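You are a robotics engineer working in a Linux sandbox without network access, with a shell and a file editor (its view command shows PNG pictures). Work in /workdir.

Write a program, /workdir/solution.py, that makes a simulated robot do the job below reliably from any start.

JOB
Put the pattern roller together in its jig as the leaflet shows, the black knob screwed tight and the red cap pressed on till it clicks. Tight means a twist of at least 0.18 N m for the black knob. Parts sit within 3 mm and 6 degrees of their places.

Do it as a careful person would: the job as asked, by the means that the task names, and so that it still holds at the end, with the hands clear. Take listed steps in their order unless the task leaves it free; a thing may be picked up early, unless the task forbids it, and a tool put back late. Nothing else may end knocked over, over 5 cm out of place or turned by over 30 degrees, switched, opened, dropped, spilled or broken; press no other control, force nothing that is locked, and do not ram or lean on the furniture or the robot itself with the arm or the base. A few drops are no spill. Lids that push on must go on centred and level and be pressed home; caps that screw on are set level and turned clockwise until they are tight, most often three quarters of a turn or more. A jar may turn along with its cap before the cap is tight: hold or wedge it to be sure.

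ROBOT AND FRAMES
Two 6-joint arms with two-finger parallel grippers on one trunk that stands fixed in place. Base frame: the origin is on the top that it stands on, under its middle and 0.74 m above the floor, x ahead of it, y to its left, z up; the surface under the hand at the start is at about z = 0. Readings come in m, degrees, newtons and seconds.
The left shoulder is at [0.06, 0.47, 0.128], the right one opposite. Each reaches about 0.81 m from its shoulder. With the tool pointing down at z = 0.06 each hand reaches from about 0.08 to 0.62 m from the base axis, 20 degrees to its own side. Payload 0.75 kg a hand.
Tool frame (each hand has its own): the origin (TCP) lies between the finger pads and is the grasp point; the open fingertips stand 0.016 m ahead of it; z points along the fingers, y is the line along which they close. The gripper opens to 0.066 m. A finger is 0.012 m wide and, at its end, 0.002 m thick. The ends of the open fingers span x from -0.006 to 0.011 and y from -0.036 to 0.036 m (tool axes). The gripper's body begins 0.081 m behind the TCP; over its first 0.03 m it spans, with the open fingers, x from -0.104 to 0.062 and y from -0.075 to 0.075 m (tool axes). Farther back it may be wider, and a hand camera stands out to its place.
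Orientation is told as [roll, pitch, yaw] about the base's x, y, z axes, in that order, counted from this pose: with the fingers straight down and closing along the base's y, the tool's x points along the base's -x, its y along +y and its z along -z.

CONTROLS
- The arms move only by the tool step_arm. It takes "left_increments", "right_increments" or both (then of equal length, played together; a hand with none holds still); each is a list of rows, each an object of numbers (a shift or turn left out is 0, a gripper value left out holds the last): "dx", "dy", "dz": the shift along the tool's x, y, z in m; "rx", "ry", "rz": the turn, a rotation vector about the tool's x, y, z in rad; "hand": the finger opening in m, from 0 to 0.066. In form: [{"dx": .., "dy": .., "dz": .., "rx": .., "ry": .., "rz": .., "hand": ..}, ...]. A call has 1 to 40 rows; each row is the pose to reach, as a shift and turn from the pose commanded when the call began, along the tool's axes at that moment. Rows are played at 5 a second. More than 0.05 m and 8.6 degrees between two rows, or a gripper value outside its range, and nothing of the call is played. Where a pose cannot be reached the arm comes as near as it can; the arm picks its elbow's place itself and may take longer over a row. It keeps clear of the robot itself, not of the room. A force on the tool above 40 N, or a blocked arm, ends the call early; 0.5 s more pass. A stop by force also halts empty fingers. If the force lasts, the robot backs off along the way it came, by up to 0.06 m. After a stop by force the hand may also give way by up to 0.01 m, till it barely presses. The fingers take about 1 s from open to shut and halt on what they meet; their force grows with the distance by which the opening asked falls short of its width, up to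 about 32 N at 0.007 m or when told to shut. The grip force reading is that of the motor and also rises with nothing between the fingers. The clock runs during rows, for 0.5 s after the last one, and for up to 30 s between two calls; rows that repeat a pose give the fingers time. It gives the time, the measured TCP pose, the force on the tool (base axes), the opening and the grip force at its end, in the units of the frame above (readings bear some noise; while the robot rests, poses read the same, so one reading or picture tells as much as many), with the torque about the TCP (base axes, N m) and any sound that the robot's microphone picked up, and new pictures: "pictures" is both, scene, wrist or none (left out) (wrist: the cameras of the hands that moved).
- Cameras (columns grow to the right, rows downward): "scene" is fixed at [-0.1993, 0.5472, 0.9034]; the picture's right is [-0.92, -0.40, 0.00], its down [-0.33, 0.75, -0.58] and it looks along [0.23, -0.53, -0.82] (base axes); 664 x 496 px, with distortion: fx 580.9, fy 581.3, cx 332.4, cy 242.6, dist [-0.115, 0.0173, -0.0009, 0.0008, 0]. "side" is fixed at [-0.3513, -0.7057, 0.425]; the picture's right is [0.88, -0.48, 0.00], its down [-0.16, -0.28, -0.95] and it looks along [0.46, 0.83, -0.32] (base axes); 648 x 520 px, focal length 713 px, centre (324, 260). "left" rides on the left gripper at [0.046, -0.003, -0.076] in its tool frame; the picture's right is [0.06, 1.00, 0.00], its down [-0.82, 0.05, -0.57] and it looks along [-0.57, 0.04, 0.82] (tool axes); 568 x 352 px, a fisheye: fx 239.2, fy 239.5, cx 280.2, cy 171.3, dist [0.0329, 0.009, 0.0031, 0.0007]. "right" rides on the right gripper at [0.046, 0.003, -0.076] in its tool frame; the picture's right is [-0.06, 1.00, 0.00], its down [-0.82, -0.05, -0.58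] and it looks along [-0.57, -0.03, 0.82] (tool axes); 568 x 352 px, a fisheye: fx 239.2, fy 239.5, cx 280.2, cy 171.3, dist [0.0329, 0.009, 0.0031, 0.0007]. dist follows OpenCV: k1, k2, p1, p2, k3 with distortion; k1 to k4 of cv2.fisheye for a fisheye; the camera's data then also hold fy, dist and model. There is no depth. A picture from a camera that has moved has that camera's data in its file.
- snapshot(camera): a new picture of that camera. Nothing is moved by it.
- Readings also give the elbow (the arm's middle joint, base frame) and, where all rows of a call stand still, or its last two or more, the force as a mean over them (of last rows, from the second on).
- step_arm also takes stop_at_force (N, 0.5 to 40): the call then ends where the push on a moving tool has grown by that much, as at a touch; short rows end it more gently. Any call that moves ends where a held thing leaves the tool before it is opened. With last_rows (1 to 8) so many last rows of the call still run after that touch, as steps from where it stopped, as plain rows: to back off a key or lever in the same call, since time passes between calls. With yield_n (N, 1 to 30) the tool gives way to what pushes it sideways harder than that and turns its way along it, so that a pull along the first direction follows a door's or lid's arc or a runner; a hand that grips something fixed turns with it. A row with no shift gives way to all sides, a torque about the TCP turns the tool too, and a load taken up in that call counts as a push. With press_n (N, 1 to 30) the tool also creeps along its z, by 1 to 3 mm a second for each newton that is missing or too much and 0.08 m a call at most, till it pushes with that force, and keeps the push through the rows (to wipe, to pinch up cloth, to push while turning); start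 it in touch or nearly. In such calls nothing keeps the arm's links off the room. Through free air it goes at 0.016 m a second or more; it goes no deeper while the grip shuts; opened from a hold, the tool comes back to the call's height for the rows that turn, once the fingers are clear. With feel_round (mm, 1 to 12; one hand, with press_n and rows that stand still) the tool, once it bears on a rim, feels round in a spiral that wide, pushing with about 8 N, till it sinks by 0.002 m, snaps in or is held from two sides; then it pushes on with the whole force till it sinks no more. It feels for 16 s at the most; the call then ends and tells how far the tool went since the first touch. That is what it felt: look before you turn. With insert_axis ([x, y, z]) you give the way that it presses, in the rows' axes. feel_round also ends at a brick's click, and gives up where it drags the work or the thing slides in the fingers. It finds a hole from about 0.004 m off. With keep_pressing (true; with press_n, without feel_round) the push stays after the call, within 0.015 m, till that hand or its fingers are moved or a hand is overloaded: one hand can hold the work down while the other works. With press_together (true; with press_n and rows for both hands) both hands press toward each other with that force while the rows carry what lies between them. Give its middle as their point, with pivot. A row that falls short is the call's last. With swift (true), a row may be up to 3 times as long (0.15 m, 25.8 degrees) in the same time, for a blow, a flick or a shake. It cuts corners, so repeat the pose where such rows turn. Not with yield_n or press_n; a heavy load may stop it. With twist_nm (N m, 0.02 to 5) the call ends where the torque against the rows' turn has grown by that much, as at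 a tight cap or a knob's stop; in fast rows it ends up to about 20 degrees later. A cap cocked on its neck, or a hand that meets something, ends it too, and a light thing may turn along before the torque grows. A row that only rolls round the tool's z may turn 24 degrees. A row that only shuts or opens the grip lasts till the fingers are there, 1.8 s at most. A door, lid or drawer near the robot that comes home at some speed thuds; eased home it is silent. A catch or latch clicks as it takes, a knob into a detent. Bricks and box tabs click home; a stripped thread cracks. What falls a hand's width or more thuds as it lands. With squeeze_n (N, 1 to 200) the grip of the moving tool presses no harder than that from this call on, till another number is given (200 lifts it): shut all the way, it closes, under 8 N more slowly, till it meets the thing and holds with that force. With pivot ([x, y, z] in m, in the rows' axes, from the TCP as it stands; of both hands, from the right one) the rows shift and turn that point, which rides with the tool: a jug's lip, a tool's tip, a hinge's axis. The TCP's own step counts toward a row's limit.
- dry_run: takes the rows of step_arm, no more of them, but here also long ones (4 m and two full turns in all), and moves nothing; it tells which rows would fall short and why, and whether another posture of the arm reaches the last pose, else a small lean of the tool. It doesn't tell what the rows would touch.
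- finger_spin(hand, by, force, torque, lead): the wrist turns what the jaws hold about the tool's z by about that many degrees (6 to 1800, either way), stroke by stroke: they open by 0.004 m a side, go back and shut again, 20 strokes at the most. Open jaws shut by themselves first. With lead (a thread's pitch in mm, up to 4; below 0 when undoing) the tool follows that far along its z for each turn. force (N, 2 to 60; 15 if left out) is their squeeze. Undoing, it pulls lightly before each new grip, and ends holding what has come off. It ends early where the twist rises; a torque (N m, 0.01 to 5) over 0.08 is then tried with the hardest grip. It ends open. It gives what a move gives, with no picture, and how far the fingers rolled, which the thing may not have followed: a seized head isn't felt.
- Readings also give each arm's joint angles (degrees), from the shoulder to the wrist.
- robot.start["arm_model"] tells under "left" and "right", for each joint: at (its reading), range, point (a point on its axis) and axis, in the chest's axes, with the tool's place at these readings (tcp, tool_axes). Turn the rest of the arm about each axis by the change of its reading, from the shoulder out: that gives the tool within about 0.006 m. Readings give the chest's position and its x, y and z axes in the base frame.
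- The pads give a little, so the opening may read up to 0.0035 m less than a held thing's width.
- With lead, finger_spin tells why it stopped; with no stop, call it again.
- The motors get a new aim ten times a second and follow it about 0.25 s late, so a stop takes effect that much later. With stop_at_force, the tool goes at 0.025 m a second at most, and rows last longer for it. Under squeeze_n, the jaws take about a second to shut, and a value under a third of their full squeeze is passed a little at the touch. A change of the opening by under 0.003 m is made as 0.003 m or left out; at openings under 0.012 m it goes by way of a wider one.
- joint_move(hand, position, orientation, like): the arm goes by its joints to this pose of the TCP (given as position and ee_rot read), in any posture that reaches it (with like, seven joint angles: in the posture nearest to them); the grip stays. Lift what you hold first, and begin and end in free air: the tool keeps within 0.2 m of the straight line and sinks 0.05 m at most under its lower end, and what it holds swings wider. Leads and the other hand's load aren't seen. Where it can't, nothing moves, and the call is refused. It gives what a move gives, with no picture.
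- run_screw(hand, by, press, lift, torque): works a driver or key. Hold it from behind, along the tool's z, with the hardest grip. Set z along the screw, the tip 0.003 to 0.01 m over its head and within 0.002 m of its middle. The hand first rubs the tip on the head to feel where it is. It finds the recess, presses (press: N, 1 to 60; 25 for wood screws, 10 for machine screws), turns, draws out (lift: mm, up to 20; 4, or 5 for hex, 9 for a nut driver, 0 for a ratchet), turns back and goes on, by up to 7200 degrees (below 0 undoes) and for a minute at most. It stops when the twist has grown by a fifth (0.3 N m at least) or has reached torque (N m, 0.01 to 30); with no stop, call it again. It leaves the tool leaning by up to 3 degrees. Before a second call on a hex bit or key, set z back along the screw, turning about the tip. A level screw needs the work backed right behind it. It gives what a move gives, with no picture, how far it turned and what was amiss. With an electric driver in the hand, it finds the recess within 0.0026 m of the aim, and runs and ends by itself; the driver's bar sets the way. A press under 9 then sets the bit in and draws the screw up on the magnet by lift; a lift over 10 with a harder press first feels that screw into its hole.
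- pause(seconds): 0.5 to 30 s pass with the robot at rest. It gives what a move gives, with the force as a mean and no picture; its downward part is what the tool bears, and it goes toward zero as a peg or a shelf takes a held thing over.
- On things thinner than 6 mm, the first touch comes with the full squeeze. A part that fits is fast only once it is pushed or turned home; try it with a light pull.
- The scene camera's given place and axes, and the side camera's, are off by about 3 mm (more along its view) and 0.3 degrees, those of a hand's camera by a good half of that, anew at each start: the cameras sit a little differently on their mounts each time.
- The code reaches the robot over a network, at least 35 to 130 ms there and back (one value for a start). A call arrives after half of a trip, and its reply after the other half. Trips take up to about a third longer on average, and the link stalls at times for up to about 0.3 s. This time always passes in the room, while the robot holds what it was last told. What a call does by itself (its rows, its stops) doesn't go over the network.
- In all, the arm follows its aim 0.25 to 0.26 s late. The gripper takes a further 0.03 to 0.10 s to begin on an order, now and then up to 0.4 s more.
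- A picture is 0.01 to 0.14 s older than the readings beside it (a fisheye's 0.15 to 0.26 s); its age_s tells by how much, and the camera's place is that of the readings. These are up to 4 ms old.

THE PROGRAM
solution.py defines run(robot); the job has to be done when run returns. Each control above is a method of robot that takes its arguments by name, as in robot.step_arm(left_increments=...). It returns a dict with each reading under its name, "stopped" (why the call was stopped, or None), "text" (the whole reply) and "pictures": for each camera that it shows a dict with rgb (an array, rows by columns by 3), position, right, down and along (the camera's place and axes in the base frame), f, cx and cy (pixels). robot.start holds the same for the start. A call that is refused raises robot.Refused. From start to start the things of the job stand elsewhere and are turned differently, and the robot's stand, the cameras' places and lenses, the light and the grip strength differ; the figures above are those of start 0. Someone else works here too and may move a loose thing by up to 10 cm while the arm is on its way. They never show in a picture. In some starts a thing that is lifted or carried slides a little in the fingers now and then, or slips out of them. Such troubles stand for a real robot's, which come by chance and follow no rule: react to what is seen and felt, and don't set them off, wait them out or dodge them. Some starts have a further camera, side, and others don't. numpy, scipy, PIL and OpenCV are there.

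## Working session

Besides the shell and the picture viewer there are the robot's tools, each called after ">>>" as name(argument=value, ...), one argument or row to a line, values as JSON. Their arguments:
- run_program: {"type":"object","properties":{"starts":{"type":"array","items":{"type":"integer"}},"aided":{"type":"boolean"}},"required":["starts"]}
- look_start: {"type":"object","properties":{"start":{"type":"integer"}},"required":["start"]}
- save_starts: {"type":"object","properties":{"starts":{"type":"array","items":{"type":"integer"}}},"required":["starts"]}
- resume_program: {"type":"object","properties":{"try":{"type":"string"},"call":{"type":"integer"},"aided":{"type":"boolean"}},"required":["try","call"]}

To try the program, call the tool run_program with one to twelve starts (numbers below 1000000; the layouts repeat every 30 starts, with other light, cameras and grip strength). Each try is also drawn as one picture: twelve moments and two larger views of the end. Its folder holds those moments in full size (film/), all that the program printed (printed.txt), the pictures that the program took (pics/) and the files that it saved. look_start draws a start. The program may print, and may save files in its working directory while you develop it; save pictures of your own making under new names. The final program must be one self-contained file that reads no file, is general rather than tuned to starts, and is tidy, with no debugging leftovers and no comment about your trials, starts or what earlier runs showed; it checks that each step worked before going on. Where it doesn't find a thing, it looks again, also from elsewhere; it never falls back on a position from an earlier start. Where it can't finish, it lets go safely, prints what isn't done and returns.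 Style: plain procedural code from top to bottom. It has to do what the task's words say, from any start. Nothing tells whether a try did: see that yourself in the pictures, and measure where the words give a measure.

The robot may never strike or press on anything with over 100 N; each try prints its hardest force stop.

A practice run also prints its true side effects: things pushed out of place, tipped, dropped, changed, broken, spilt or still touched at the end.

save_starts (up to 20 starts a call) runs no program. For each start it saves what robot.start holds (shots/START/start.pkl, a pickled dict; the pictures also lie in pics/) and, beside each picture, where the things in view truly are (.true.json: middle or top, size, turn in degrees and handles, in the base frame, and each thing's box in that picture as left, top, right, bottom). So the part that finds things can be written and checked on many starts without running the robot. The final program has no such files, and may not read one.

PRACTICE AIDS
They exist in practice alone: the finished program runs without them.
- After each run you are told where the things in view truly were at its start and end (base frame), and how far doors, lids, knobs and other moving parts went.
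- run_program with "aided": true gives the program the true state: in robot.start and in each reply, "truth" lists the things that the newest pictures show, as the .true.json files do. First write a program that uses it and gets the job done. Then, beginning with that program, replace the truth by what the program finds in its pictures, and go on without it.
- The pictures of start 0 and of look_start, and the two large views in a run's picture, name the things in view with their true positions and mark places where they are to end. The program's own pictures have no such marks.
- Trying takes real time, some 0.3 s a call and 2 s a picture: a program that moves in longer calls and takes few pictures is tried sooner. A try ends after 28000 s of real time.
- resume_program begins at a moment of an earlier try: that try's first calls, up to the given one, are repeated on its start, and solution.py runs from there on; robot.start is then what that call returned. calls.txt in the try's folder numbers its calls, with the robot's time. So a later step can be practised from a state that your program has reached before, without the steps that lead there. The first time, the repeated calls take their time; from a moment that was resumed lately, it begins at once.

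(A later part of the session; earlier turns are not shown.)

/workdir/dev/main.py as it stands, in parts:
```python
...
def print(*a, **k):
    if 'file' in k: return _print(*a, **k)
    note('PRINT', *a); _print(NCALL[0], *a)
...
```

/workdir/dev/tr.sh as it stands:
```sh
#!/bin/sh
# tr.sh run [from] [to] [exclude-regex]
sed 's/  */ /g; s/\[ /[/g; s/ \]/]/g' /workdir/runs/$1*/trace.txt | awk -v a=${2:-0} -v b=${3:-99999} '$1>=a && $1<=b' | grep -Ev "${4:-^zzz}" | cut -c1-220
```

>>> run_program(
  starts=[31,32,33,34,35,38],
)

```text
start 31: the program ran to its end; ended at 397 s after 205 calls; force stops 6, the hardest at 45 N; side effects: none; picture: runs/023_start31/film.png
truly, at the start (base frame, m): blue wave ring middle [0.15, 0.212, 0.015], turned -90.0 degrees; orange diamond ring middle [0.055, 0.297, 0.015], turned -78.0 degrees; teal bubble ring middle [0.15, 0.297, 0.015], turned -66.0 degrees; red zigzag ring middle [0.055, 0.212, 0.015], turned -54.0 degrees; brass collar middle [0.078, 0.358, 0.012], turned 90.0 degrees; brass collar middle [0.128, 0.358, 0.012], turned 90.0 degrees; square core middle [0.156, -0.161, 0.036], turned -97.0 degrees; ink roller middle [0.148, -0.225, 0.044], turned -97.0 degrees; wooden grip middle [0.14, -0.29, 0.044], turned -97.0 degrees; side plate middle [0.025, -0.209, 0.019], turned -97.0 degrees; black knob middle [0.083, -0.257, 0.017], turned 83.0 degrees; red axle cap middle [0.094, -0.178, 0.016], turned 83.0 degrees; pattern roller leaflet middle [0.395, 0.051, 0.133], turned -85.0 degrees; roller frame middle [0.125, 0.03, 0.072], turned -90.0 degrees; roller jig middle [0.125, 0.03, 0.015], turned -90.0 degrees; ring board middle [0.1, 0.275, 0.004], turned -90.0 degrees
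truly, at the end (base frame, m): blue wave ring middle [0.142, 0.21, 0.015], turned -90.0 degrees; orange diamond ring middle [0.047, 0.295, 0.015], turned -78.0 degrees; teal bubble ring middle [0.142, 0.295, 0.015], turned -66.0 degrees; red zigzag ring middle [0.047, 0.21, 0.015], turned -54.0 degrees; brass collar middle [0.07, 0.356, 0.012], turned 90.0 degrees; brass collar middle [0.114, 0.355, 0.012], turned 72.0 degrees; square core middle [0.156, -0.161, 0.036], turned -97.0 degrees; ink roller middle [0.148, -0.225, 0.044], turned -97.0 degrees; wooden grip middle [0.14, -0.29, 0.044], turned -97.0 degrees; side plate middle [0.025, -0.209, 0.019], turned -97.0 degrees; black knob middle [0.083, -0.257, 0.017], turned 83.0 degrees; red axle cap middle [0.094, -0.178, 0.016], turned 83.0 degrees; large blue pan middle [0.197, -0.432, 0.008], turned -88.0 degrees; ring board middle [0.092, 0.273, 0.004], turned -90.0 degrees; large pink pan middle [0.27, -0.432, 0.008], turned -84.0 degrees; roller parts board middle [0.087, -0.217, 0.011], turned -97.0 degrees
38 collar: it sticks above its seat
63 collar: it sticks above its seat
103 collar: it sticks above its seat
123 collar: it sticks above its seat
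140 collar: stopped in row 2 (left hand): the force on the tool passed its limit at 40 N (the readings are from after the stop); the commanded pose is now the measured one
151 collar: stopped in row 2 (left hand): the force on the tool passed its limit at 40 N (the readings are from after the stop); the commanded pose is now the measured one
163 collar: stopped in row 2 (left hand): the force on the tool passed its limit at 41 N (the readings are from after the stop); the commanded pose is now the measured one
175 collar: stopped in row 2 (left hand): the force on the tool passed its limit at 40 N (the readings are from after the stop); the commanded pose is now the measured one
188 collar: stopped in row 2 (left hand): the force on the tool passed its limit at 45 N (the readings are from after the stop); the commanded pose is now the measured one
201 collar: stopped in row 2 (left hand): the force on the tool passed its limit at 43 N (the readings are from after the stop); the commanded pose is now the measured one
205 Not done: collar, core, blue ring, orange ring, teal ring, red ring, collar, grip, ink roller, side plate, red cap, knob

start 32: the program ran to its end; ended at 876 s after 432 calls; force stops 0; side effects: none; picture: runs/023_start32/film.png
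truly, at the start (base frame, m): blue wave ring middle [0.15, 0.212, 0.015], turned -90.0 degrees; orange diamond ring middle [0.055, 0.297, 0.015], turned -78.0 degrees; teal bubble ring middle [0.15, 0.297, 0.015], turned -66.0 degrees; red zigzag ring middle [0.055, 0.212, 0.015], turned -54.0 degrees; brass collar middle [0.078, 0.358, 0.012], turned 90.0 degrees; brass collar middle [0.128, 0.358, 0.012], turned 90.0 degrees; square core middle [0.138, -0.143, 0.036], turned -99.0 degrees; ink roller middle [0.128, -0.207, 0.044], turned -99.0 degrees; wooden grip middle [0.118, -0.271, 0.044], turned -99.0 degrees; side plate middle [0.006, -0.188, 0.019], turned -99.0 degrees; black knob middle [0.063, -0.237, 0.017], turned 81.0 degrees; red axle cap middle [0.075, -0.158, 0.016], turned 81.0 degrees; pattern roller leaflet middle [0.403, -0.076, 0.133], turned -70.0 degrees; roller frame middle [0.125, 0.03, 0.072], turned -90.0 degrees; roller jig middle [0.125, 0.03, 0.015], turned -90.0 degrees; ring board middle [0.1, 0.275, 0.004], turned -90.0 degrees
truly, at the end (base frame, m): blue wave ring middle [0.124, 0.089, 0.045], turned -90.0 degrees; orange diamond ring middle [0.125, 0.088, 0.059], turned -90.0 degrees; teal bubble ring middle [0.125, 0.088, 0.073], turned -90.0 degrees; red zigzag ring middle [0.125, 0.088, 0.087], turned -90.0 degrees; brass collar middle [0.125, 0.088, 0.098], turned 83.0 degrees; square core middle [0.125, 0.088, 0.066], turned -90.0 degrees; ink roller middle [0.124, 0.049, 0.067], turned -95.0 degrees; wooden grip middle [0.124, -0.026, 0.067], turned -98.0 degrees; side plate middle [0.124, 0.032, 0.106], turned -91.0 degrees; black knob middle [0.124, -0.026, 0.118], turned 45.0 degrees; red axle cap middle [0.125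, 0.089, 0.117], turned 81.0 degrees; large blue pan middle [0.197, -0.432, 0.008], turned -88.0 degrees; ring board middle [0.1, 0.275, 0.004], turned -90.0 degrees; large pink pan middle [0.27, -0.432, 0.008], turned -84.0 degrees; large red pan middle [0.197, -0.492, 0.008], turned -94.0 degrees; roller parts board middle [0.066, -0.198, 0.011], turned -99.0 degrees
432 The roller is put together.

start 33: the program ran to its end; ended at 1284 s after 395 calls; force stops 0; side effects: none; picture: runs/023_start33/film.png
truly, at the start (base frame, m): blue wave ring middle [0.16, 0.209, 0.015], turned -92.0 degrees; orange diamond ring middle [0.068, 0.297, 0.015], turned -80.0 degrees; teal bubble ring middle [0.163, 0.294, 0.015], turned -68.0 degrees; red zigzag ring middle [0.065, 0.212, 0.015], turned -56.0 degrees; brass collar middle [0.093, 0.357, 0.012], turned 88.0 degrees; brass collar middle [0.143, 0.356, 0.012], turned 88.0 degrees; square core middle [0.14, -0.149, 0.036], turned -85.0 degrees; ink roller middle [0.146, -0.214, 0.044], turned -85.0 degrees; wooden grip middle [0.152, -0.278, 0.044], turned -85.0 degrees; side plate middle [0.022, -0.225, 0.019], turned -85.0 degrees; black knob middle [0.09, -0.259, 0.017], turned 95.0 degrees; red axle cap middle [0.082, -0.179, 0.016], turned 95.0 degrees; pattern roller leaflet middle [0.403, -0.069, 0.133], turned -71.0 degrees; roller frame middle [0.125, 0.03, 0.072], turned -90.0 degrees; roller jig middle [0.125, 0.03, 0.015], turned -90.0 degrees; ring board middle [0.112, 0.274, 0.004], turned -92.0 degrees
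truly, at the end (base frame, m): blue wave ring middle [0.16, 0.209, 0.015], turned -92.0 degrees; orange diamond ring middle [0.068, 0.297, 0.015], turned -80.0 degrees; teal bubble ring middle [0.163, 0.294, 0.015], turned -68.0 degrees; red zigzag ring middle [0.065, 0.212, 0.015], turned -56.0 degrees; brass collar middle [0.093, 0.357, 0.012], turned 88.0 degrees; brass collar middle [0.107, 0.321, 0.012], turned 91.0 degrees; square core middle [0.14, -0.149, 0.036], turned -85.0 degrees; ink roller middle [0.146, -0.214, 0.044], turned -85.0 degrees; wooden grip middle [0.152, -0.278, 0.044], turned -85.0 degrees; side plate middle [0.022, -0.225, 0.019], turned -85.0 degrees; black knob middle [0.09, -0.259, 0.017], turned 95.0 degrees; red axle cap middle [0.082, -0.179, 0.016], turned 95.0 degrees; ring board middle [0.112, 0.274, 0.004], turned -92.0 degrees; large blue pan middle [0.197, -0.432, 0.008], turned -88.0 degrees; large pink pan middle [0.27, -0.432, 0.008], turned -84.0 degrees; roller parts board middle [0.084, -0.219, 0.011], turned -85.0 degrees
15 collar: the fingers did not close on it
27 collar: the fingers did not close on it
39 collar: the fingers did not close on it
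44 collar: it is not where it was seen
111 collar: it is nowhere to be had
174 collar: it is nowhere to be had
206 collar: it is not where it was seen
266 collar: it is not where it was seen
329 collar: it is nowhere to be had
392 collar: it is not where it was seen
395 Not done: collar, core, blue ring, orange ring, teal ring, red ring, collar, grip, ink roller, side plate, red cap, knob

start 34: the program ran to its end; ended at 874 s after 438 calls; force stops 0; side effects: none; picture: runs/023_start34/film.png
truly, at the start (base frame, m): blue wave ring middle [0.15, 0.212, 0.015], turned -90.0 degrees; orange diamond ring middle [0.055, 0.297, 0.015], turned -78.0 degrees; teal bubble ring middle [0.15, 0.297, 0.015], turned -66.0 degrees; red zigzag ring middle [0.055, 0.212, 0.015], turned -54.0 degrees; brass collar middle [0.078, 0.358, 0.012], turned 90.0 degrees; brass collar middle [0.128, 0.358, 0.012], turned 90.0 degrees; square core middle [0.133, -0.174, 0.036], turned -105.0 degrees; ink roller middle [0.116, -0.237, 0.044], turned -105.0 degrees; wooden grip middle [0.098, -0.3, 0.044], turned -105.0 degrees; side plate middle [-0.004, -0.204, 0.019], turned -105.0 degrees; black knob middle [0.047, -0.26, 0.017], turned 75.0 degrees; red axle cap middle [0.068, -0.182, 0.016], turned 75.0 degrees; pattern roller leaflet middle [0.41, -0.016, 0.133], turned -94.0 degrees; roller frame middle [0.125, 0.03, 0.072], turned -90.0 degrees; roller jig middle [0.125, 0.03, 0.015], turned -90.0 degrees; ring board middle [0.1, 0.275, 0.004], turned -90.0 degrees
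truly, at the end (base frame, m): blue wave ring middle [0.125, 0.086, 0.045], turned -90.0 degrees; orange diamond ring middle [0.126, 0.086, 0.059], turned -90.0 degrees; teal bubble ring middle [0.126, 0.086, 0.073], turned -90.0 degrees; red zigzag ring middle [0.126, 0.087, 0.087], turned -90.0 degrees; brass collar middle [0.125, 0.087, 0.098], turned 82.0 degrees; brass collar middle [0.125, 0.087, 0.035], turned 83.0 degrees; square core middle [0.125, 0.086, 0.066], turned -90.0 degrees; ink roller middle [0.126, 0.047, 0.067], turned -106.0 degrees; wooden grip middle [0.125, -0.028, 0.067], turned -106.0 degrees; side plate middle [0.126, 0.03, 0.106], turned -90.0 degrees; black knob middle [0.125, -0.028, 0.118], turned 49.0 degrees; red axle cap middle [0.125, 0.087, 0.117], turned 75.0 degrees; ring board middle [0.1, 0.275, 0.004], turned -90.0 degrees; large blue pan middle [0.197, -0.432, 0.008], turned -88.0 degrees; large pink pan middle [0.27, -0.432, 0.008], turned -84.0 degrees; roller parts board middle [0.057, -0.221, 0.011], turned -105.0 degrees
279 side plate: the jig is not to be found
438 The roller is put together.

start 35: the program ran to its end; ended at 792 s after 414 calls; force stops 0; side effects: none; picture: runs/023_start35/film.png
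truly, at the start (base frame, m): blue wave ring middle [0.149, 0.208, 0.015], turned -95.0 degrees; orange diamond ring middle [0.061, 0.3, 0.015], turned -83.0 degrees; teal bubble ring middle [0.155, 0.293, 0.015], turned -71.0 degrees; red zigzag ring middle [0.054, 0.215, 0.015], turned -59.0 degrees; brass collar middle [0.088, 0.359, 0.012], turned 85.0 degrees; brass collar middle [0.138, 0.355, 0.012], turned 85.0 degrees; square core middle [0.137, -0.142, 0.036], turned -83.0 degrees; ink roller middle [0.146, -0.207, 0.044], turned -83.0 degrees; wooden grip middle [0.154, -0.271, 0.044], turned -83.0 degrees; side plate middle [0.023, -0.222, 0.019], turned -83.0 degrees; black knob middle [0.091, -0.254, 0.017], turned 97.0 degrees; red axle cap middle [0.081, -0.175, 0.016], turned 97.0 degrees; pattern roller leaflet middle [0.402, 0.107, 0.133], turned -102.0 degrees; roller frame middle [0.125, 0.03, 0.072], turned -90.0 degrees; roller jig middle [0.125, 0.03, 0.015], turned -90.0 degrees; ring board middle [0.104, 0.275, 0.004], turned -95.0 degrees
truly, at the end (base frame, m): blue wave ring middle [0.125, 0.086, 0.045], turned -92.0 degrees; orange diamond ring middle [0.125, 0.086, 0.059], turned -91.0 degrees; teal bubble ring middle [0.125, 0.086, 0.073], turned -90.0 degrees; red zigzag ring middle [0.125, 0.086, 0.087], turned -90.0 degrees; brass collar middle [0.125, 0.086, 0.098], turned 74.0 degrees; brass collar middle [0.126, 0.085, 0.035], turned 68.0 degrees; square core middle [0.125, 0.086, 0.066], turned -90.0 degrees; ink roller middle [0.125, 0.046, 0.067], turned -84.0 degrees; wooden grip middle [0.124, -0.029, 0.067], turned -88.0 degrees; side plate middle [0.125, 0.029, 0.106], turned -90.0 degrees; black knob middle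 [0.125, -0.029, 0.118], turned 68.0 degrees; red axle cap middle [0.125, 0.086, 0.117], turned 96.0 degrees; large blue pan middle [0.197, -0.432, 0.008], turned -88.0 degrees; ring board middle [0.104, 0.274, 0.004], turned -95.0 degrees; large pink pan middle [0.27, -0.432, 0.008], turned -84.0 degrees; roller parts board middle [0.084, -0.214, 0.011], turned -83.0 degrees
414 The roller is put together.

start 38: the program ran to its end; ended at 827 s after 420 calls; force stops 0; side effects: none; picture: runs/023_start38/film.png
truly, at the start (base frame, m): blue wave ring middle [0.15, 0.212, 0.015], turned -90.0 degrees; orange diamond ring middle [0.055, 0.297, 0.015], turned -78.0 degrees; teal bubble ring middle [0.15, 0.297, 0.015], turned -66.0 degrees; red zigzag ring middle [0.055, 0.212, 0.015], turned -54.0 degrees; brass collar middle [0.078, 0.358, 0.012], turned 90.0 degrees; brass collar middle [0.128, 0.358, 0.012], turned 90.0 degrees; square core middle [0.137, -0.165, 0.036], turned -98.0 degrees; ink roller middle [0.129, -0.229, 0.044], turned -98.0 degrees; wooden grip middle [0.12, -0.294, 0.044], turned -98.0 degrees; side plate middle [0.006, -0.213, 0.019], turned -98.0 degrees; black knob middle [0.064, -0.261, 0.017], turned 82.0 degrees; red axle cap middle [0.075, -0.182, 0.016], turned 82.0 degrees; pattern roller leaflet middle [0.45, -0.019, 0.133], turned -70.0 degrees; roller frame middle [0.125, 0.03, 0.072], turned -90.0 degrees; roller jig middle [0.125, 0.03, 0.015], turned -90.0 degrees; ring board middle [0.1, 0.275, 0.004], turned -90.0 degrees
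truly, at the end (base frame, m): blue wave ring middle [0.126, 0.087, 0.045], turned -91.0 degrees; orange diamond ring middle [0.126, 0.087, 0.059], turned -91.0 degrees; teal bubble ring middle [0.125, 0.087, 0.073], turned -90.0 degrees; red zigzag ring middle [0.125, 0.087, 0.087], turned -90.0 degrees; brass collar middle [0.125, 0.087, 0.098], turned 80.0 degrees; brass collar middle [0.125, 0.086, 0.035], turned 82.0 degrees; square core middle [0.126, 0.087, 0.066], turned -90.0 degrees; ink roller middle [0.125, 0.047, 0.067], turned -97.0 degrees; wooden grip middle [0.124, -0.028, 0.067], turned -94.0 degrees; side plate middle [0.124, 0.03, 0.106], turned -91.0 degrees; black knob middle [0.125, -0.028, 0.118], turned 52.0 degrees; red axle cap middle [0.125, 0.087, 0.117], turned 82.0 degrees; large blue pan middle [0.197, -0.432, 0.008], turned -88.0 degrees; ring board middle [0.1, 0.275, 0.004], turned -90.0 degrees; large pink pan middle [0.27, -0.432, 0.008], turned -84.0 degrees; large red pan middle [0.197, -0.492, 0.008], turned -94.0 degrees
108 orange ring: it is not where it was seen
420 The roller is put together.
```

```bash
cd /workdir; for s in 31 32 33 34 35 38; do tail -1 runs/023_start$s/trace.txt; done; sh dev/tr.sh 023_start31 0 66
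```

```text
205 WALL 753 {'joint_move': (8, 8), 'step_arm': (131, 410), 'step_armP': (58, 268), 'dry_run': (8, 29)}
432 WALL 1785 {'joint_move': (3, 2), 'step_arm': (316, 1154), 'step_armP': (100, 543), 'dry_run': (13, 32)}
395 WALL 2142 {'joint_move': (2, 1), 'step_arm': (54, 221), 'step_armP': (134, 879), 'dry_run': (205, 273)}
438 WALL 1870 {'joint_move': (3, 2), 'step_arm': (316, 1188), 'step_armP': (106, 580), 'dry_run': (13, 34)}
414 WALL 1616 {'joint_move': (3, 2), 'step_arm': (301, 1027), 'step_armP': (97, 509), 'dry_run': (13, 29)}
420 WALL 1686 {'joint_move': (3, 2), 'step_arm': (304, 1061), 'step_armP': (99, 530), 'dry_run': (14, 35)}
2 STEP collar
3 mv r F [200. -320. 220.] miss [-0.1 -0.1 0.2] 0.2 F [1.8, 3.0, 1.7] 
4 mv l F [140. 140. 230.] miss [1.3 0.1 -3.5] 0.6 F [1.6, -6.8, 2.3] 
5 mv l F [152.5 88.5 189.9] miss [-1.9 0.3 -1.8] 0.5 F [-0.7, 7.5, -2.3] 
5 jig True 0.85/301 [136. 30.1 -0.2 -0. -0. 0.2]
6 mv l F [132.5 88.5 199.9] miss [-0.2 -1.2 1.7] 0.5 F [0.1, -6.0, 1.8] 
6 jig True 0.95/337 [138.6 31.2 -0.3 -0. -0. 1.]
7 mv l F [132.5 78.5 164.9] miss [0.4 1.5 -0.9] 0.3 F [-0.5, 5.8, -2.4] 
7 jig True 0.92/354 [137. 31.3 -0.6 -0.1 0. 1.4]
8 mv l F [110. 260. 180.] miss [-0.7 -1. 1.6] 0.8 F [-0.4, -5.3, 1.4] 
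8 survey [('red ring', [62, 210, 9], 0.97), ('orange ring', [60, 296, 14], 0.96), ('blue ring', [159, 213, 10], 0.91), ('collar', [133, 360, 13], 0.85), ('teal ring', [156, 299, 14], 0.8), ('collar', [82, 360, 11], 0.76)
9 dry every row is in reach
9 plan {'pitch': 10.0, 'swing': 24.117, 'gap': 0.035, 'yaw': -0.183}
10 mv l F [135.2 354.4 81.8] miss [0.1 0.3 0.2] 0.1 F [-0.4, -1.5, 2.5] 
10 part True 0.82/89 [132.1 357.2 18.9 0.1 -0. -0.]
11 mv l F [134.8 351.3 56.7] miss [-1.7 -1.1 -0.7] 0.5 F [0.4, -1.8, 1.8] 
11 part True 0.88/95 [131.7 357.2 17.5 0.2 -0.1 -0.]
12 mv l F [134.3 351.3 45.3] miss [0.9 0.4 0.1] 0.3 F [0.4, 0.2, 2.6] 
13 mv l F [134.3 351.3 37.6] miss [0.4 -1.1 -0.3] 0.4 F [0.6, -1.5, 1.9] 
14 mv l F [134.3 351.3 35.6] miss [0. 0.4 -0.] 0.4 F [1.2, -2.0, 0.4] 
16 mv l F [134.2 352. 70.4] miss [0.7 -1.2 1.3] 0.4 F [-1.4, -0.1, -4.0] foot [4.2 325.2 55.6 -0.3 -0. 8.4]
16 load True ['0.67/51', '0.70/53'] [-0.5 0. 3.] up [9.7 -0.2] yaw 113.8 gap 0.0217
17 mv l F [139.5 81.9 161.9] miss [2.6 1.3 -3.1] 0.8 F [-0.1, 6.7, -3.4] foot [2.6 58.4 142. 0.6 0. 0.5]
17 load True ['0.75/56', '0.76/58'] [-0.5 -0.1 3.1] up [9.3 -0.] yaw 113.9 gap 0.0217
17 jig True 0.88/156 [139.7 29.9 -1.1 -0.1 0. 2.]
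18 mv l F [139.7 81.2 145.] miss [-0.7 0.2 0.7] 0.5 F [0.9, -0.6, 2.3] foot [-0.6 57.3 128.8 0.2 -0.2 -0.3]
18 load True ['0.73/55', '0.77/58'] [-0.5 -0.2 3.1] up [8.9 0.1] yaw 113.9 gap 0.0217
18 jig True 0.96/179 [139.4 29.5 -1.2 -0.1 0. 2.]
19 mv l F [139.3 80.9 138.6] miss [-0.3 -0.4 -0.2] 0.4 F [-0.4, -1.8, 2.4] foot [-0.3 56.6 121.3 -0. -0.1 -0.4]
20 mv l c [139.3 80.9 135.4] miss [-0.3 -0.4 -0.2] 0.4 F [0.1, -2.5, 3.4] foot [-0.2 56.6 118.1 -0.3 -0.1 -0.4]
21 mv l c [139.3 80.9 132.4] miss [-0.2 -0.4 0.5] 0.4 F [-0.2, -2.2, 2.0] foot [-0.1 56.5 115.7 -0.3 -0.1 -0.2]
22 mv l c [139.3 80.9 129.4] miss [-0.2 -0.4 0.8] 0.4 F [-0.3, -2.4, 2.4] foot [-0.2 56.5 113. -0.3 -0.1 -0.3]
23 mv l c [139.3 80.9 126.9] miss [-0.3 -0. 0.7] 0.4 F [0.1, -2.5, 2.7] foot [-0.3 56.9 110.4 -0.3 -0.1 -0.1]
24 mv l c [139.3 80.9 119.5] miss [-0.4 0.1 -0.7] 0.4 F [0.2, -0.2, 1.5] foot [-0.5 57. 101.7 -0.3 0.1 0.2]
25 mv l c [139.3 80.9 111.5] miss [-0.5 0.1 0.4] 0.2 F [-1.0, -1.7, 2.7] foot [-0.5 57.1 94.8 -0.1 0.1 0.1]
26 mv l c [139.3 80.9 103.5] miss [-0.2 0.2 0.3] 0.2 F [-1.2, -2.8, 3.3] foot [-0.3 57.2 86.7 -0.1 0.2 0.]
27 mv l c [139.3 80.8 95.5] miss [-0.2 0.2 -0.1] 0.5 F [1.2, -2.6, 2.7] foot [-0.2 57. 78.3 -0.5 0. 0.]
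28 mv l c [139.2 80.8 87.5] miss [-0.7 0.2 0.1] 0.4 F [-0.3, -0.1, 2.6] foot [-0.7 57.1 70.4 -0.4 0. -0.1]
29 mv l c [139.2 80.8 79.5] miss [-0.6 0.2 -0.4] 0.1 F [-0.4, -1.2, 1.8] foot [-0.6 57.2 62. -0.1 0. -0.1]
30 mv l c [139.2 80.8 71.5] miss [-0.7 0.5 -0.4] 0.3 F [0.2, -1.3, 1.9] foot [-0.7 57.4 54. -0.2 -0.1 0.2]
31 mv l c [139.2 80.8 63.5] miss [-0.4 0.3 -0.3] 0.3 F [-0.5, -2.0, 2.3] foot [-0.5 57.4 46.2 0.2 0.1 0.2]
32 mv l c [139.2 80.8 55.5] miss [-0.4 0.1 0.5] 0.2 F [-0.2, -0.3, 2.4] foot [-0.5 57.2 39. 0.1 -0. 0.2]
33 mv l c [139.2 80.7 47.5] miss [-0.2 -0.5 6.3] 0.3 F [-1.0, -0.8, 15.5] foot [-0.2 56.5 36.7 -0.2 -0. 0.2]
34 mv l c [139.2 80.7 52.8] miss [-0.3 0.5 1.] 0.2 F [-0.4, -0.7, 4.8] foot [-0.3 57.4 36.7 -0.2 0.1 -0.1]
34 load True ['0.56/28', '0.88/35'] [-1.3 -0.2 1.6] up [6. -0.] yaw 114.0 gap 0.0217
34 jig True 0.66/135 [145.6 30.5 -2.4 -0.2 0.1 3.]
35 mv l c [144.7 83.6 44.9] miss [-0.9 0.5 7.8] 0.3 F [-1.1, 1.1, 14.6] foot [-0.2 57.4 38. -0.3 0. -0.1]
36 mv l c [144. 83.6 51.6] miss [-0.3 -0.1 1.] 0.0 F [-1.4, 6.4, 0.9] foot [-0.3 56.9 38. -0. -0. 0.]
36 load True ['0.83/34', '0.88/35'] [-1.6 -0.1 2.8] up [5.3 -0.1] yaw 114.0 gap 0.0217
36 jig True 0.74/155 [161.3 32.9 -2.4 -0.2 0. 5.2]
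37 mv l c [156.9 86.2 45.4] miss [0.3 0.3 6.9] 0.3 F [-0.6, 1.1, 15.6] foot [-0.3 57.2 36.4 -0.3 -0.1 0.1]
38 mv l c [157.6 86.3 51.3] miss [-0.3 0.3 1.] 0.2 F [-1.7, 7.8, -0.5] foot [-0.3 57.2 36.4 -0.1 -0. 0.1]
38 load True ['0.90/45', '0.92/45'] [-1.7 -0.1 2.9] up [4.6 -0.3] yaw 113.9 gap 0.0217
38 jig True 0.73/155 [162.9 32.9 -2.3 -0.2 0. 5.4]
38 PRINT collar: it sticks above its seat
39 mv l F [158.7 86.7 163.6] miss [0.8 -0.2 -4.1] 0.8 F [0.2, 1.0, -4.6] foot [0.4 56.9 143.5 1.2 0.3 0.3]
40 mv l F [158.9 86.9 161.1] miss [0.2 0.7 0.4] 0.2 F [2.9, -7.2, 1.3] foot [0.2 57.7 145.4 -0. 0.1 0.2]
40 load True ['0.75/55', '0.71/52'] [-1.7 -0.1 3.] up [4.4 -0.1] yaw 114.0 gap 0.0217
40 jig True 0.94/187 [163.2 34. -2.4 -0.2 0. 5.5]
41 mv l F [159.2 88. 144.2] miss [-1.1 0. 2.] 0.3 F [1.0, -0.6, 3.0] foot [-1.1 57.1 130. -0.3 0. 0.]
41 load True ['0.75/55', '0.74/54'] [-1.8 -0.2 3.2] up [4. 0.1] yaw 114.1 gap 0.0217
41 jig True 0.89/180 [163.2 33.7 -2.4 -0.2 0. 5.5]
42 mv l F [159. 87.9 137.9] miss [-0.4 -0.2 1.4] 0.3 F [0.9, -2.4, 2.7] foot [-0.4 56.7 122.9 -0.3 0.2 -0.1]
43 mv l F [159. 87.9 137.9] miss [-0.2 -0.2 1.2] 0.3 F [-0.7, -3.2, 4.3] foot [-0.2 56.8 122.7 -0.2 -0. -0.2]
44 mv l c [159. 87.9 136.1] miss [-0. -0.2 -0.8] 0.2 F [0.2, -2.4, 1.4] foot [0. 56.8 118.9 -0.1 -0.1 0.1]
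45 mv l c [159. 87.8 133.1] miss [-0. 0.2 -0.4] 0.2 F [-0.9, -1.4, 2.3] foot [-0. 57.2 116.3 -0.2 0.1 -0.]
46 mv l c [159. 87.8 130.1] miss [0.1 0.1 -1.] 0.3 F [0.5, -1.1, 1.8] foot [0.2 57.1 112.7 -0.1 -0.2 0.]
47 mv l c [159. 87.8 127.9] miss [-0.3 0.2 -0.3] 0.1 F [-1.4, 0.3, -0.6] foot [-0.3 57.2 111.2 0.1 -0. 0.1]
48 mv l c [159. 87.8 119.6] miss [0.2 0.2 -0.] 0.2 F [-1.3, -1.2, 3.5] foot [0.2 57.1 103.2 -0.1 -0. 0.2]
49 mv l c [159. 87.8 111.6] miss [-0.4 0.2 0.] 0.3 F [0.2, -2.1, 2.4] foot [-0.5 57.2 95.2 -0.2 0.1 0.2]
50 mv l c [159. 87.7 103.6] miss [-0.1 0.1 0.2] 0.3 F [1.6, -2.2, 2.2] foot [-0. 57.1 87.4 -0.1 -0.2 -0.2]
51 mv l c [159. 87.7 95.6] miss [-0.5 0.5 -0.4] 0.2 F [-0.5, -2.0, 3.2] foot [-0.4 57.4 78.8 -0.2 -0.1 -0.]
52 mv l c [159. 87.7 87.6] miss [-0.3 0.3 0.2] 0.2 F [-0.9, -2.0, 2.0] foot [-0.2 57.3 71.4 -0.2 -0.1 -0.]
53 mv l c [159. 87.6 79.6] miss [-0.2 0.2 0.1] 0.3 F [-1.2, -2.1, 2.6] foot [-0.2 57.1 63.2 -0.3 0.1 0.]
54 mv l c [159. 87.6 71.6] miss [0.1 -0.1 -0.2] 0.1 F [-0.1, -0.7, 3.2] foot [0. 56.9 55. -0. 0.1 0.1]
55 mv l c [159. 87.6 63.6] miss [0.1 -0.1 -0.5] 0.2 F [-0.1, -0.8, 1.3] foot [0.1 56.8 46.7 -0.2 -0. 0.]
56 mv l c [159. 87.6 55.6] miss [-0.2 0.2 0.2] 0.3 F [0.1, -2.1, 1.8] foot [-0.1 57.1 39.4 -0.3 -0.1 -0.]
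57 mv l c [159. 87.5 47.6] miss [-0.2 0.3 5.1] 0.5 F [-1.9, 2.1, 11.8] foot [-0.1 57.2 36.3 -0.4 -0.2 -0.2]
58 mv l c [159. 87.5 40.8] miss [-0.3 -0.6 11.5] 1.1 F [-1.5, 3.2, 20.5] foot [-0.3 56. 35.9 -1.1 -0.2 0.]
59 mv l c [159. 87.5 51.3] miss [-0.1 -1.1 1.2] 0.1 F [-1.7, 6.3, 0.9] foot [-0.2 55.9 36. -0.1 0.1 0.1]
59 load True ['0.88/35', '0.91/41'] [-1.8 -0.1 3.1] up [3.6 0.] yaw 114.1 gap 0.0217
59 jig True 0.76/159 [162.5 32.7 -2.9 -0.3 0.1 5.4]
60 mv l c [158.9 86.7 45.3] miss [-0.8 0. 5.8] 0.3 F [-1.8, 0.9, 14.5] foot [-0.1 57.1 35.3 0.1 0.1 0.2]
61 mv l c [158.2 86.7 50.1] miss [-0.2 -0. 1.2] 0.1 F [-0.2, -1.1, 13.2] foot [-0.2 57. 35.5 -0. -0.1 -0.1]
61 load True ['0.86/44', '0.86/42'] [-1.8 -0.1 3.1] up [3.3 -0.1] yaw 114.0 gap 0.0217
61 jig True 0.79/169 [162.6 32.4 -2.9 -0.3 0.1 5.5]
62 mv l c [157.6 86.5 45.3] miss [0.5 0.1 5.7] 0.3 F [1.0, 1.5, 14.0] foot [-0.1 57. 35.2 -0.2 -0.2 0.1]
63 mv l c [158.3 86.6 50.] miss [-0.2 0. 1.] 0.3 F [-2.0, 5.9, 0.8] foot [-0.1 57. 35.2 -0.2 -0.2 0.1]
63 load True ['0.83/44', '0.87/45'] [-1.8 -0. 3.2] up [2.9 -0.2] yaw 114.0 gap 0.0217
63 jig True 0.80/171 [162.7 32.2 -2.9 -0.3 0.1 5.6]
63 PRINT collar: it sticks above its seat
64 mv l F [158.2 86.5 164.1] miss [1.1 0.4 -0.5] 0.6 F [0.6, -0.7, -3.6] foot [0.9 56.9 147.7 0.2 -0.1 0.7]
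65 mv l F [132.9 354.6 56.5] miss [0.6 -0.1 0.3] 0.5 F [0.0, -1.2, 2.8] foot [1.1 326.1 42. 0. -0.5 5.]
66 mv l c [132.9 354.6 35.5] miss [-0.8 -0. 0.5] 0.2 F [1.1, -0.2, 2.2] foot [-0.4 326.4 21.2 0.3 -0.1 4.8]
```

```bash
cd /workdir; sh dev/tr.sh 023_start33 0 50
```

```text
2 STEP collar
3 mv r F [200. -320. 220.] miss [0.4 -0.8 0.1] 0.2 F [1.1, 3.8, 2.3] 
4 mv l F [140. 140. 230.] miss [0.3 0.1 -2.5] 0.5 F [1.7, -5.7, 1.7] 
5 mv l F [146.7 92.3 189.9] miss [-0. 0.2 -2.6] 0.5 F [-1.6, 7.2, -2.0] 
5 jig True 0.87/304 [131.4 33.6 -0.2 -0. -0. 0.2]
6 mv l F [126.7 92.3 199.9] miss [-1.5 -1.8 1.] 0.1 F [0.6, -6.3, 1.6] 
6 jig True 0.95/341 [135.7 35.5 -0.3 -0. 0. 0.5]
7 mv l F [126.7 82.3 164.9] miss [0.7 1.1 -0.1] 0.3 F [-0.1, 5.9, -1.5] 
7 jig True 0.91/342 [135.1 35.7 -0.6 -0.1 -0. 1.]
8 mv l F [110. 260. 180.] miss [0.4 1.6 0.7] 0.4 F [0.2, -5.4, 1.7] 
8 survey [('red ring', [72, 216, 9], 0.97), ('orange ring', [73, 302, 14], 0.94), ('blue ring', [168, 215, 11], 0.91), ('teal ring', [169, 300, 13], 0.88), ('collar', [97, 364, 11], 0.85), ('collar', [148, 361, 17], 0.85
9 dry every row is in reach
9 plan {'pitch': 10.0, 'swing': 27.485, 'gap': 0.035, 'yaw': -0.235}
10 mv l F [151. 355.7 85.8] miss [1. -0.7 1.8] 0.5 F [-0.4, -0.5, 2.3] 
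10 part True 0.96/104 [147.9 359.1 21.8 0.1 0. -0.]
11 mv l F [150.8 353.3 59.6] miss [0.8 -1.8 -0.3] 0.2 F [1.2, 0.5, 2.3] 
11 part True 0.87/94 [147.7 358.7 19.9 0.1 0. -0.]
12 mv l F [150.7 352.9 47.7] miss [0.2 0.3 -0.2] 0.1 F [-0.9, -1.4, 2.0] 
13 mv l F [150.7 352.9 40.] miss [0. 0.4 0.2] 0.3 F [1.0, -0.2, 1.4] 
14 mv l F [150.7 352.9 38.] miss [-0.2 0.3 0.2] 0.2 F [1.4, 0.2, 1.9] 
15 PRINT collar: the fingers did not close on it
17 mv l F [149.7 354.2 160.1] miss [-0.7 0.1 1.2] 1.1 F [-1.2, 0.3, -3.1] 
18 mv l F [110. 260. 180.] miss [0.7 -0. 0.] 0.8 F [-0.6, 4.2, -2.3] 
18 survey [('collar', [98, 363, 11], 0.96), ('orange ring', [74, 301, 13], 0.95), ('blue ring', [169, 215, 10], 0.95), ('red ring', [73, 215, 9], 0.92), ('teal ring', [170, 300, 13], 0.9), ('collar', [149, 362, 15], 0.85
19 dry every row is in reach
19 plan {'pitch': 10.0, 'swing': 27.69, 'gap': 0.035, 'yaw': -0.242}
20 mv l F [152.1 355.6 84.] miss [-2.1 -0.5 0.2] 0.2 F [-1.5, -1.4, 2.5] 
20 part True 0.84/91 [148. 358.1 20.4 0.1 0. -0.]
21 mv l F [151. 352.4 58.2] miss [0.4 -0.1 0.1] 0.3 F [2.3, -0.1, 2.5] 
21 part True 0.86/93 [148.4 357.5 18.6 0.2 -0. -0.]
22 mv l F [151.4 351.8 46.4] miss [-0.1 0.1 -0.8] 0.2 F [1.4, 0.5, 2.6] 
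23 mv l F [151.4 351.8 38.7] miss [0.6 -0.7 -0.1] 0.2 F [0.7, -0.3, 2.6] 
24 mv l F [151.4 351.8 36.7] miss [0.9 1.2 -0.4] 0.2 F [-0.1, -1.2, 1.7] 
25 mv l F [151.4 351.8 36.7] miss [1.1 -0.3 0.4] 0.2 F [1.3, 0.5, -3.1] 
26 mv l F [151.4 351.8 36.7] miss [0.6 -0.1 0.3] 0.3 F [1.7, -3.8, -0.1] 
27 PRINT collar: the fingers did not close on it
29 mv l F [152. 351.9 160.1] miss [-1. -0.7 0.1] 0.4 F [0.0, -0.6, -3.7] 
30 mv l F [110. 260. 180.] miss [0.1 0. -0.7] 0.2 F [-0.4, 4.4, -2.7] 
30 survey [('red ring', [73, 213, 9], 0.98), ('orange ring', [75, 299, 13], 0.97), ('collar', [99, 361, 10], 0.95), ('blue ring', [169, 212, 10], 0.92), ('collar', [149, 359, 16], 0.88), ('teal ring', [170, 298, 12], 0.8
31 dry every row is in reach
31 plan {'pitch': 10.0, 'swing': 27.166, 'gap': 0.035, 'yaw': -0.233}
32 mv l F [151.4 352.9 85.1] miss [0.5 -0.3 1.4] 0.3 F [-0.8, -0.4, 2.6] 
32 part True 0.87/94 [148.7 357.8 18.2 0.1 0. -0.]
33 mv l F [151.6 352.1 56.] miss [0.4 0.5 -0.8] 0.2 F [1.4, 0.1, 2.7] 
33 part True 0.85/92 [149.3 357.5 16.5 0.1 -0.1 -0.]
34 mv l F [152.3 351.8 44.3] miss [-0.5 0.2 -0.5] 0.3 F [1.3, -0.2, 2.0] 
35 mv l F [152.3 351.8 36.6] miss [0. -0. 0.3] 0.3 F [-0.2, -0.3, 2.1] 
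36 mv l F [152.3 351.8 34.6] miss [-0.1 0.6 -1.3] 0.1 F [0.2, -1.3, 2.3] 
37 mv l F [152.3 351.8 34.6] miss [1.1 -0.9 -0.1] 0.1 F [-2.3, 0.5, -2.9] 
38 mv l F [152.3 351.8 34.6] miss [-0.7 0. -0.4] 0.2 F [3.0, -1.9, -0.4] 
39 PRINT collar: the fingers did not close on it
41 mv l F [151.9 351.8 160.1] miss [-1.2 0.3 -0.9] 0.9 F [-0.4, 0.2, -3.4] 
42 mv l F [110. 260. 180.] miss [-0.2 0.5 0.5] 0.6 F [0.5, 4.3, -1.6] 
42 survey [('red ring', [74, 213, 9], 0.97), ('orange ring', [75, 299, 11], 0.94), ('blue ring', [170, 212, 10], 0.92), ('teal ring', [171, 298, 12], 0.87), ('collar', [99, 361, 10], 0.87), ('collar', [141, 355, 14], 0.8
43 dry every row is in reach
43 plan {'pitch': 10.0, 'swing': 25.171, 'gap': 0.035, 'yaw': -0.198}
44 mv l F [143.5 349.4 82.4] miss [1. -0.1 0.5] 0.4 F [0.1, -0.8, 0.7] 
44 part False 0.00/0 [140.8 355.2 13.6 0. -0. -0.]
44 PRINT collar: it is not where it was seen
46 mv l F [144.8 349.8 160.1] miss [-0.1 0. -1.1] 0.5 F [0.1, -0.4, -3.4] 
47 mv l F [110. 260. 180.] miss [-1.2 -1.3 0.5] 0.1 F [-0.3, 4.8, -2.2] 
47 survey [('collar', [100, 360, 10], 0.98), ('teal ring', [171, 298, 12], 0.97), ('red ring', [74, 213, 10], 0.95), ('orange ring', [76, 299, 12], 0.94), ('blue ring', [170, 212, 11], 0.9), ('collar', [115, 325, 7], 0.8
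48 dry left hand would fall short: row 7, 8, 9, 10, 11, 12 (row 7: the arm would meet the robot's body; short by 0.01 m and 0.0 degrees; another posture of t
49 dry left hand would fall short: row 7, 8, 9, 10, 11, 12 (row 7: the arm would meet the robot's body; short by 0.012 m and 0.0 degrees; another posture of 
50 dry left hand would fall short: row 6, 7, 8, 9, 10, 11, 12 (row 6: the arm would meet the robot's body; short by 0.01 m and 0.0 degrees; another posture o
```

```bash
cd /workdir; cat dev/lib.py; cat dev/ov.py; ls dev; python - <<'P'
import pickle
L=pickle.load(open('runs/023_start31/log.pkl','rb'))
s=L[0][2]
print(s.keys()); print(s['arm_model']['left']); 
p=s['pictures']['left']; print({k:v for k,v in p.items() if k!='rgb'})
print(L[20][2]['text'])
P
```

```text
import glob, pickle, sys, json
for f in sorted(glob.glob('/workdir/src/[0-7]*.py')): exec(compile(open(f).read(), f, 'exec'))
def camT(p): return pose(p['position'], Rotation.from_matrix(np.stack([p['right'],p['down'],p['along']],1)).as_matrix())
def toolT(r,h): return pose(r[h+'_position'], tool_axes(*r[h+'_ee_rot']))
def draw(rgb, fits, S=2):
    im=cv2.resize(np.ascontiguousarray(rgb[:,:,::-1]),None,fx=S,fy=S,interpolation=cv2.INTER_CUBIC)
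    for f in fits:
        if not f.count: continue
        for q,m,w in zip(f.edges.pixels,f.miss,f.found):
            cv2.circle(im,(int(((q[0]+.5)*S-.5)*16),int(((q[1]+.5)*S-.5)*16)),12,(0,255,0) if abs(m)<1 and w>.25 else (0,0,255),-1,cv2.LINE_AA,4)
    return im
def sheet(ims, cols, out='/workdir/dev/a.png'):
    H=max(a.shape[0] for a in ims); W=max(a.shape[1] for a in ims)
    ims=[cv2.copyMakeBorder(a,0,H-a.shape[0],0,W-a.shape[1],cv2.BORDER_CONSTANT) for a in ims]
    while len(ims)%cols: ims.append(np.zeros_like(ims[0]))
    cv2.imwrite(out,np.vstack([np.hstack(ims[i:i+cols]) for i in range(0,len(ims),cols)]))
np.set_printoptions(suppress=True, linewidth=200, precision=2)
def mkview(r,h,mount=None):
    p=r['pictures'][h]
    if mount is None: mount=inv(toolT(r,h))@camT(p)
    return SimpleNamespace(lens=p,image=cv2.GaussianBlur(np.float32(p['rgb']),(0,0),0.6),clear=clear_part(p,mount,r[h+'_finger_gap']))
def mkarm(start,h):
    m=start['arm_model'][h]; c=np.array(start['chest position']); I=[0,1,3,4,5,6]
    ax=np.array(m['axis'])[I]; ax/=norm(ax,axis=1,keepdims=True)
    return SimpleNamespace(zero=np.radians(m['at'])[I],points=np.array(m['point'])[I]+c,axes=ax,tool_at_zero=pose(np.array(m['tcp'])+c,Rotation.from_matrix(np.array(m['tool_axes']).T).as_matrix()))
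def rq(r,h): return np.radians(r[h+'_joint angles'])[[0,1,3,4,5,6]]
U=np.array([1000,1000,1000,57.3,57.3,57.3])
NAMES={'blue wave ring':'blue ring','orange diamond ring':'orange ring','teal bubble ring':'teal ring','red zigzag ring':'red ring','brass collar':'collar','square core':'core','ink roller':'ink roller','wooden grip':'grip','side plate':'side plate','black knob':'knob','red axle cap':'red cap'}
def truths(r):
    t=r.get('truth',[]); return [(NAMES[x['name']],x) for x in (t['things'] if isinstance(t,dict) else t) if x['name'] in NAMES]
def plot(series, W=620, H=420, title=''):
    im=np.full((H,W,3),255,np.uint8); allx=np.concatenate([s[0] for s in series]); ally=np.concatenate([s[1] for s in series])
    x0,x1,y0,y1=allx.min(),allx.max()+1e-9,ally.min(),ally.max()+1e-9
    f=lambda x,y:(int(45+(x-x0)/(x1-x0)*(W-55)),int(H-25-(y-y0)/(y1-y0)*(H-45)))
    for y in np.linspace(y0,y1,6): cv2.line(im,f(x0,y),f(x1,y),(230,230,230)); cv2.putText(im,'%.2f'%y,(0,f(x0,y)[1]),0,.4,(0,0,0))
    for x in np.linspace(x0,x1,5): cv2.putText(im,'%.2f'%x,(f(x,y0)[0]-25,H-5),0,.4,(0,0,0))
    for (x,y),c in zip(series,[(0,0,220),(0,150,0),(220,0,0),(0,160,220),(200,0,200),(0,0,0),(128,128,128)]):
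        P=np.array([f(a,b) for a,b in zip(x,y)]); cv2.polylines(im,[P],False,c,1,cv2.LINE_AA)
        for p in P: cv2.circle(im,tuple(map(int,p)),2,c,-1)
    cv2.putText(im,title,(60,15),0,.5,(0,0,0)); return im
# ov.py run cols scale call[:name]... -> dev/a.png  (pictures with the fits made on them)
import sys,glob,pickle,cv2,numpy as np
d=glob.glob('/workdir/runs/'+sys.argv[1]+'*')[0]; cols=int(sys.argv[2]); S=float(sys.argv[3])
L=pickle.load(open(d+'/log.pkl','rb')); F=pickle.load(open(d+'/fits.pkl','rb')); ims=[]
for a in sys.argv[4:]:
    i,*nm=a.split(':'); i=int(i)
    while not L[i][2].get('pictures'): i-=1
    p=list(L[i][2]['pictures'].values())[0]; im=cv2.resize(np.ascontiguousarray(p['rgb'][:,:,::-1]),None,fx=S,fy=S,interpolation=cv2.INTER_CUBIC)
    best={}
    for f in F:
        if f[0]==i and (not nm or any(n and n in f[1] for n in nm)) and (f[1] not in best or f[3].sum()>best[f[1]][3].sum()): best[f[1]]=f
    for f in best.values():
        for q,g in zip(f[2],f[3]): cv2.circle(im,(int(((q[0]+.5)*S-.5)*16),int(((q[1]+.5)*S-.5)*16)),10,(0,255,0) if g else (0,0,255),-1,cv2.LINE_AA,4)
    if S>1.5 and p['rgb'].shape[1]==568: im=im[:int(300*S),int(150*S):int(410*S)].copy()
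    cv2.putText(im,str(i),(4,16),0,.55,(0,255,255),1); ims.append(im)
H=max(a.shape[0] for a in ims); W=max(a.shape[1] for a in ims)
ims=[cv2.copyMakeBorder(a,0,H-a.shape[0],0,W-a.shape[1],cv2.BORDER_CONSTANT) for a in ims]
while len(ims)%cols: ims.append(np.zeros_like(ims[0]))
cv2.imwrite('/workdir/dev/a.png',np.vstack([np.hstack(ims[i:i+cols]) for i in range(0,len(ims),cols)]))
a.png
an1.py
an2.py
an3.py
an4.py
b.png
base.py
build.sh
c1.py
c2.py
c3.py
c4.py
cam.py
common.py
crop.py
e1.py
e2.py
e3.py
e4.py
f1.py
f2.py
f3.py
f4.py
f5.py
f6.py
f7.py
fing.py
fits.pkl
g1.py
g2.py
g3.py
g4.py
h1.py
hook.py
jigfits.pkl
k1.py
k2.py
k3.py
k4.py
k5.py
k6.py
k7.py
kin.py
leaf.py
lib.py
main.py
mont.py
ov.py
resume.sh
sheet0.png
sheet12.png
sheet24.png
sub.py
survey.py
t1.py
t10.py
t2.py
t3.py
t4.py
t5.py
t6.py
t7.py
t8.py
t9.py
tr.sh
trk.py
views.pkl
dict_keys(['stopped', 'text', 'time_s', 'left_position', 'left_ee_rot', 'left_contact_force', 'left_torque', 'left_finger_gap', 'left_finger_force', 'left_joint angles', 'left_elbow', 'right_position', 'right_ee_rot', 'right_contact_force', 'right_torque', 'right_finger_gap', 'right_finger_force', 'right_joint angles', 'right_elbow', 'chest position', 'chest axes', 'pictures', 'arm_model'])
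{'at': [50.26, 7.69, 0.0, 78.18, 0.09, 95.42, 50.06], 'range': [[-175.0, 175.0], [-104.0, 70.0], [0.0, 0.0], [2.0, 178.0], [-175.0, 175.0], [-105.0, 126.0], [-175.0, 175.0]], 'point': [[0.06, 0.47, -0.048], [0.06, 0.47, 0.0], [0.06, 0.47, 0.0], [0.1234, 0.3938, 0.2894], [0.2509, 0.2404, 0.3038], [0.3147, 0.1637, 0.311], [0.313, 0.1654, 0.2063]], 'axis': [[0.0, 0.0, -1.0], [0.769, 0.6393, 0.0], [0.0, 0.0, 0.0], [0.769, 0.6393, 0.0], [-0.6376, 0.767, -0.0721], [0.7691, 0.6392, -0.0016], [0.0155, -0.0162, 0.9997]], 'slides': [False, False, False, False, False, False, False], 'tcp': [0.3116, 0.1669, 0.1113], 'tool_axes': [[-0.9999, 0.0027, 0.0148], [0.0029, 0.9999, 0.0162], [-0.0147, 0.0162, -0.9998]]}
{'position': array([0.2661, 0.1627, 0.3146]), 'right': array([-0.0564,  0.9982,  0.0165]), 'down': array([0.8257, 0.0373, 0.5628]), 'along': array([ 0.5613,  0.0454, -0.8264]), 'f': 239.2, 'cx': 280.2, 'cy': 171.3, 'fy': 239.5, 'dist': array([0.0329, 0.009 , 0.0031, 0.0007]), 'model': 'fisheye', 'age_s': 0.195}
time_s: 53.6
left_position: [0.1321, 0.0771, 0.1328]
left_ee_rot: [5.9, 6.6, -79.5]
left_contact_force: [0.1, -2.5, 3.4]
left_torque: [0.08, 0.0, -0.04]
left_finger_gap: 0.0217
left_finger_force: 32.7
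left_joint angles: [82.4, 14.4, 0.0, 89.9, -5.6, 82.7, 3.6]
left_elbow: [0.0768, 0.3391, 0.404]
right_position: [0.1987, -0.3216, 0.2194]
right_ee_rot: [0.1, 0.2, 89.9]
right_contact_force: [0.9, 1.0, 0.0]
right_torque: [-0.01, 0.0, -0.01]
right_finger_gap: 0.066
right_finger_force: 0.1
right_joint angles: [47.0, -29.5, 0.0, 119.4, -0.1, 90.4, -42.9]
right_elbow: [-0.0049, -0.5402, 0.4179]
left joints allow a turn about the tool's z of: [170.0, -170.0]
chest position: [-0.0001, -0.0001, 0.1281]
chest axes: [[1.0, 0.0, 0.0], [0.0, 1.0, 0.0], [0.0, 0.0, 1.0]]
```

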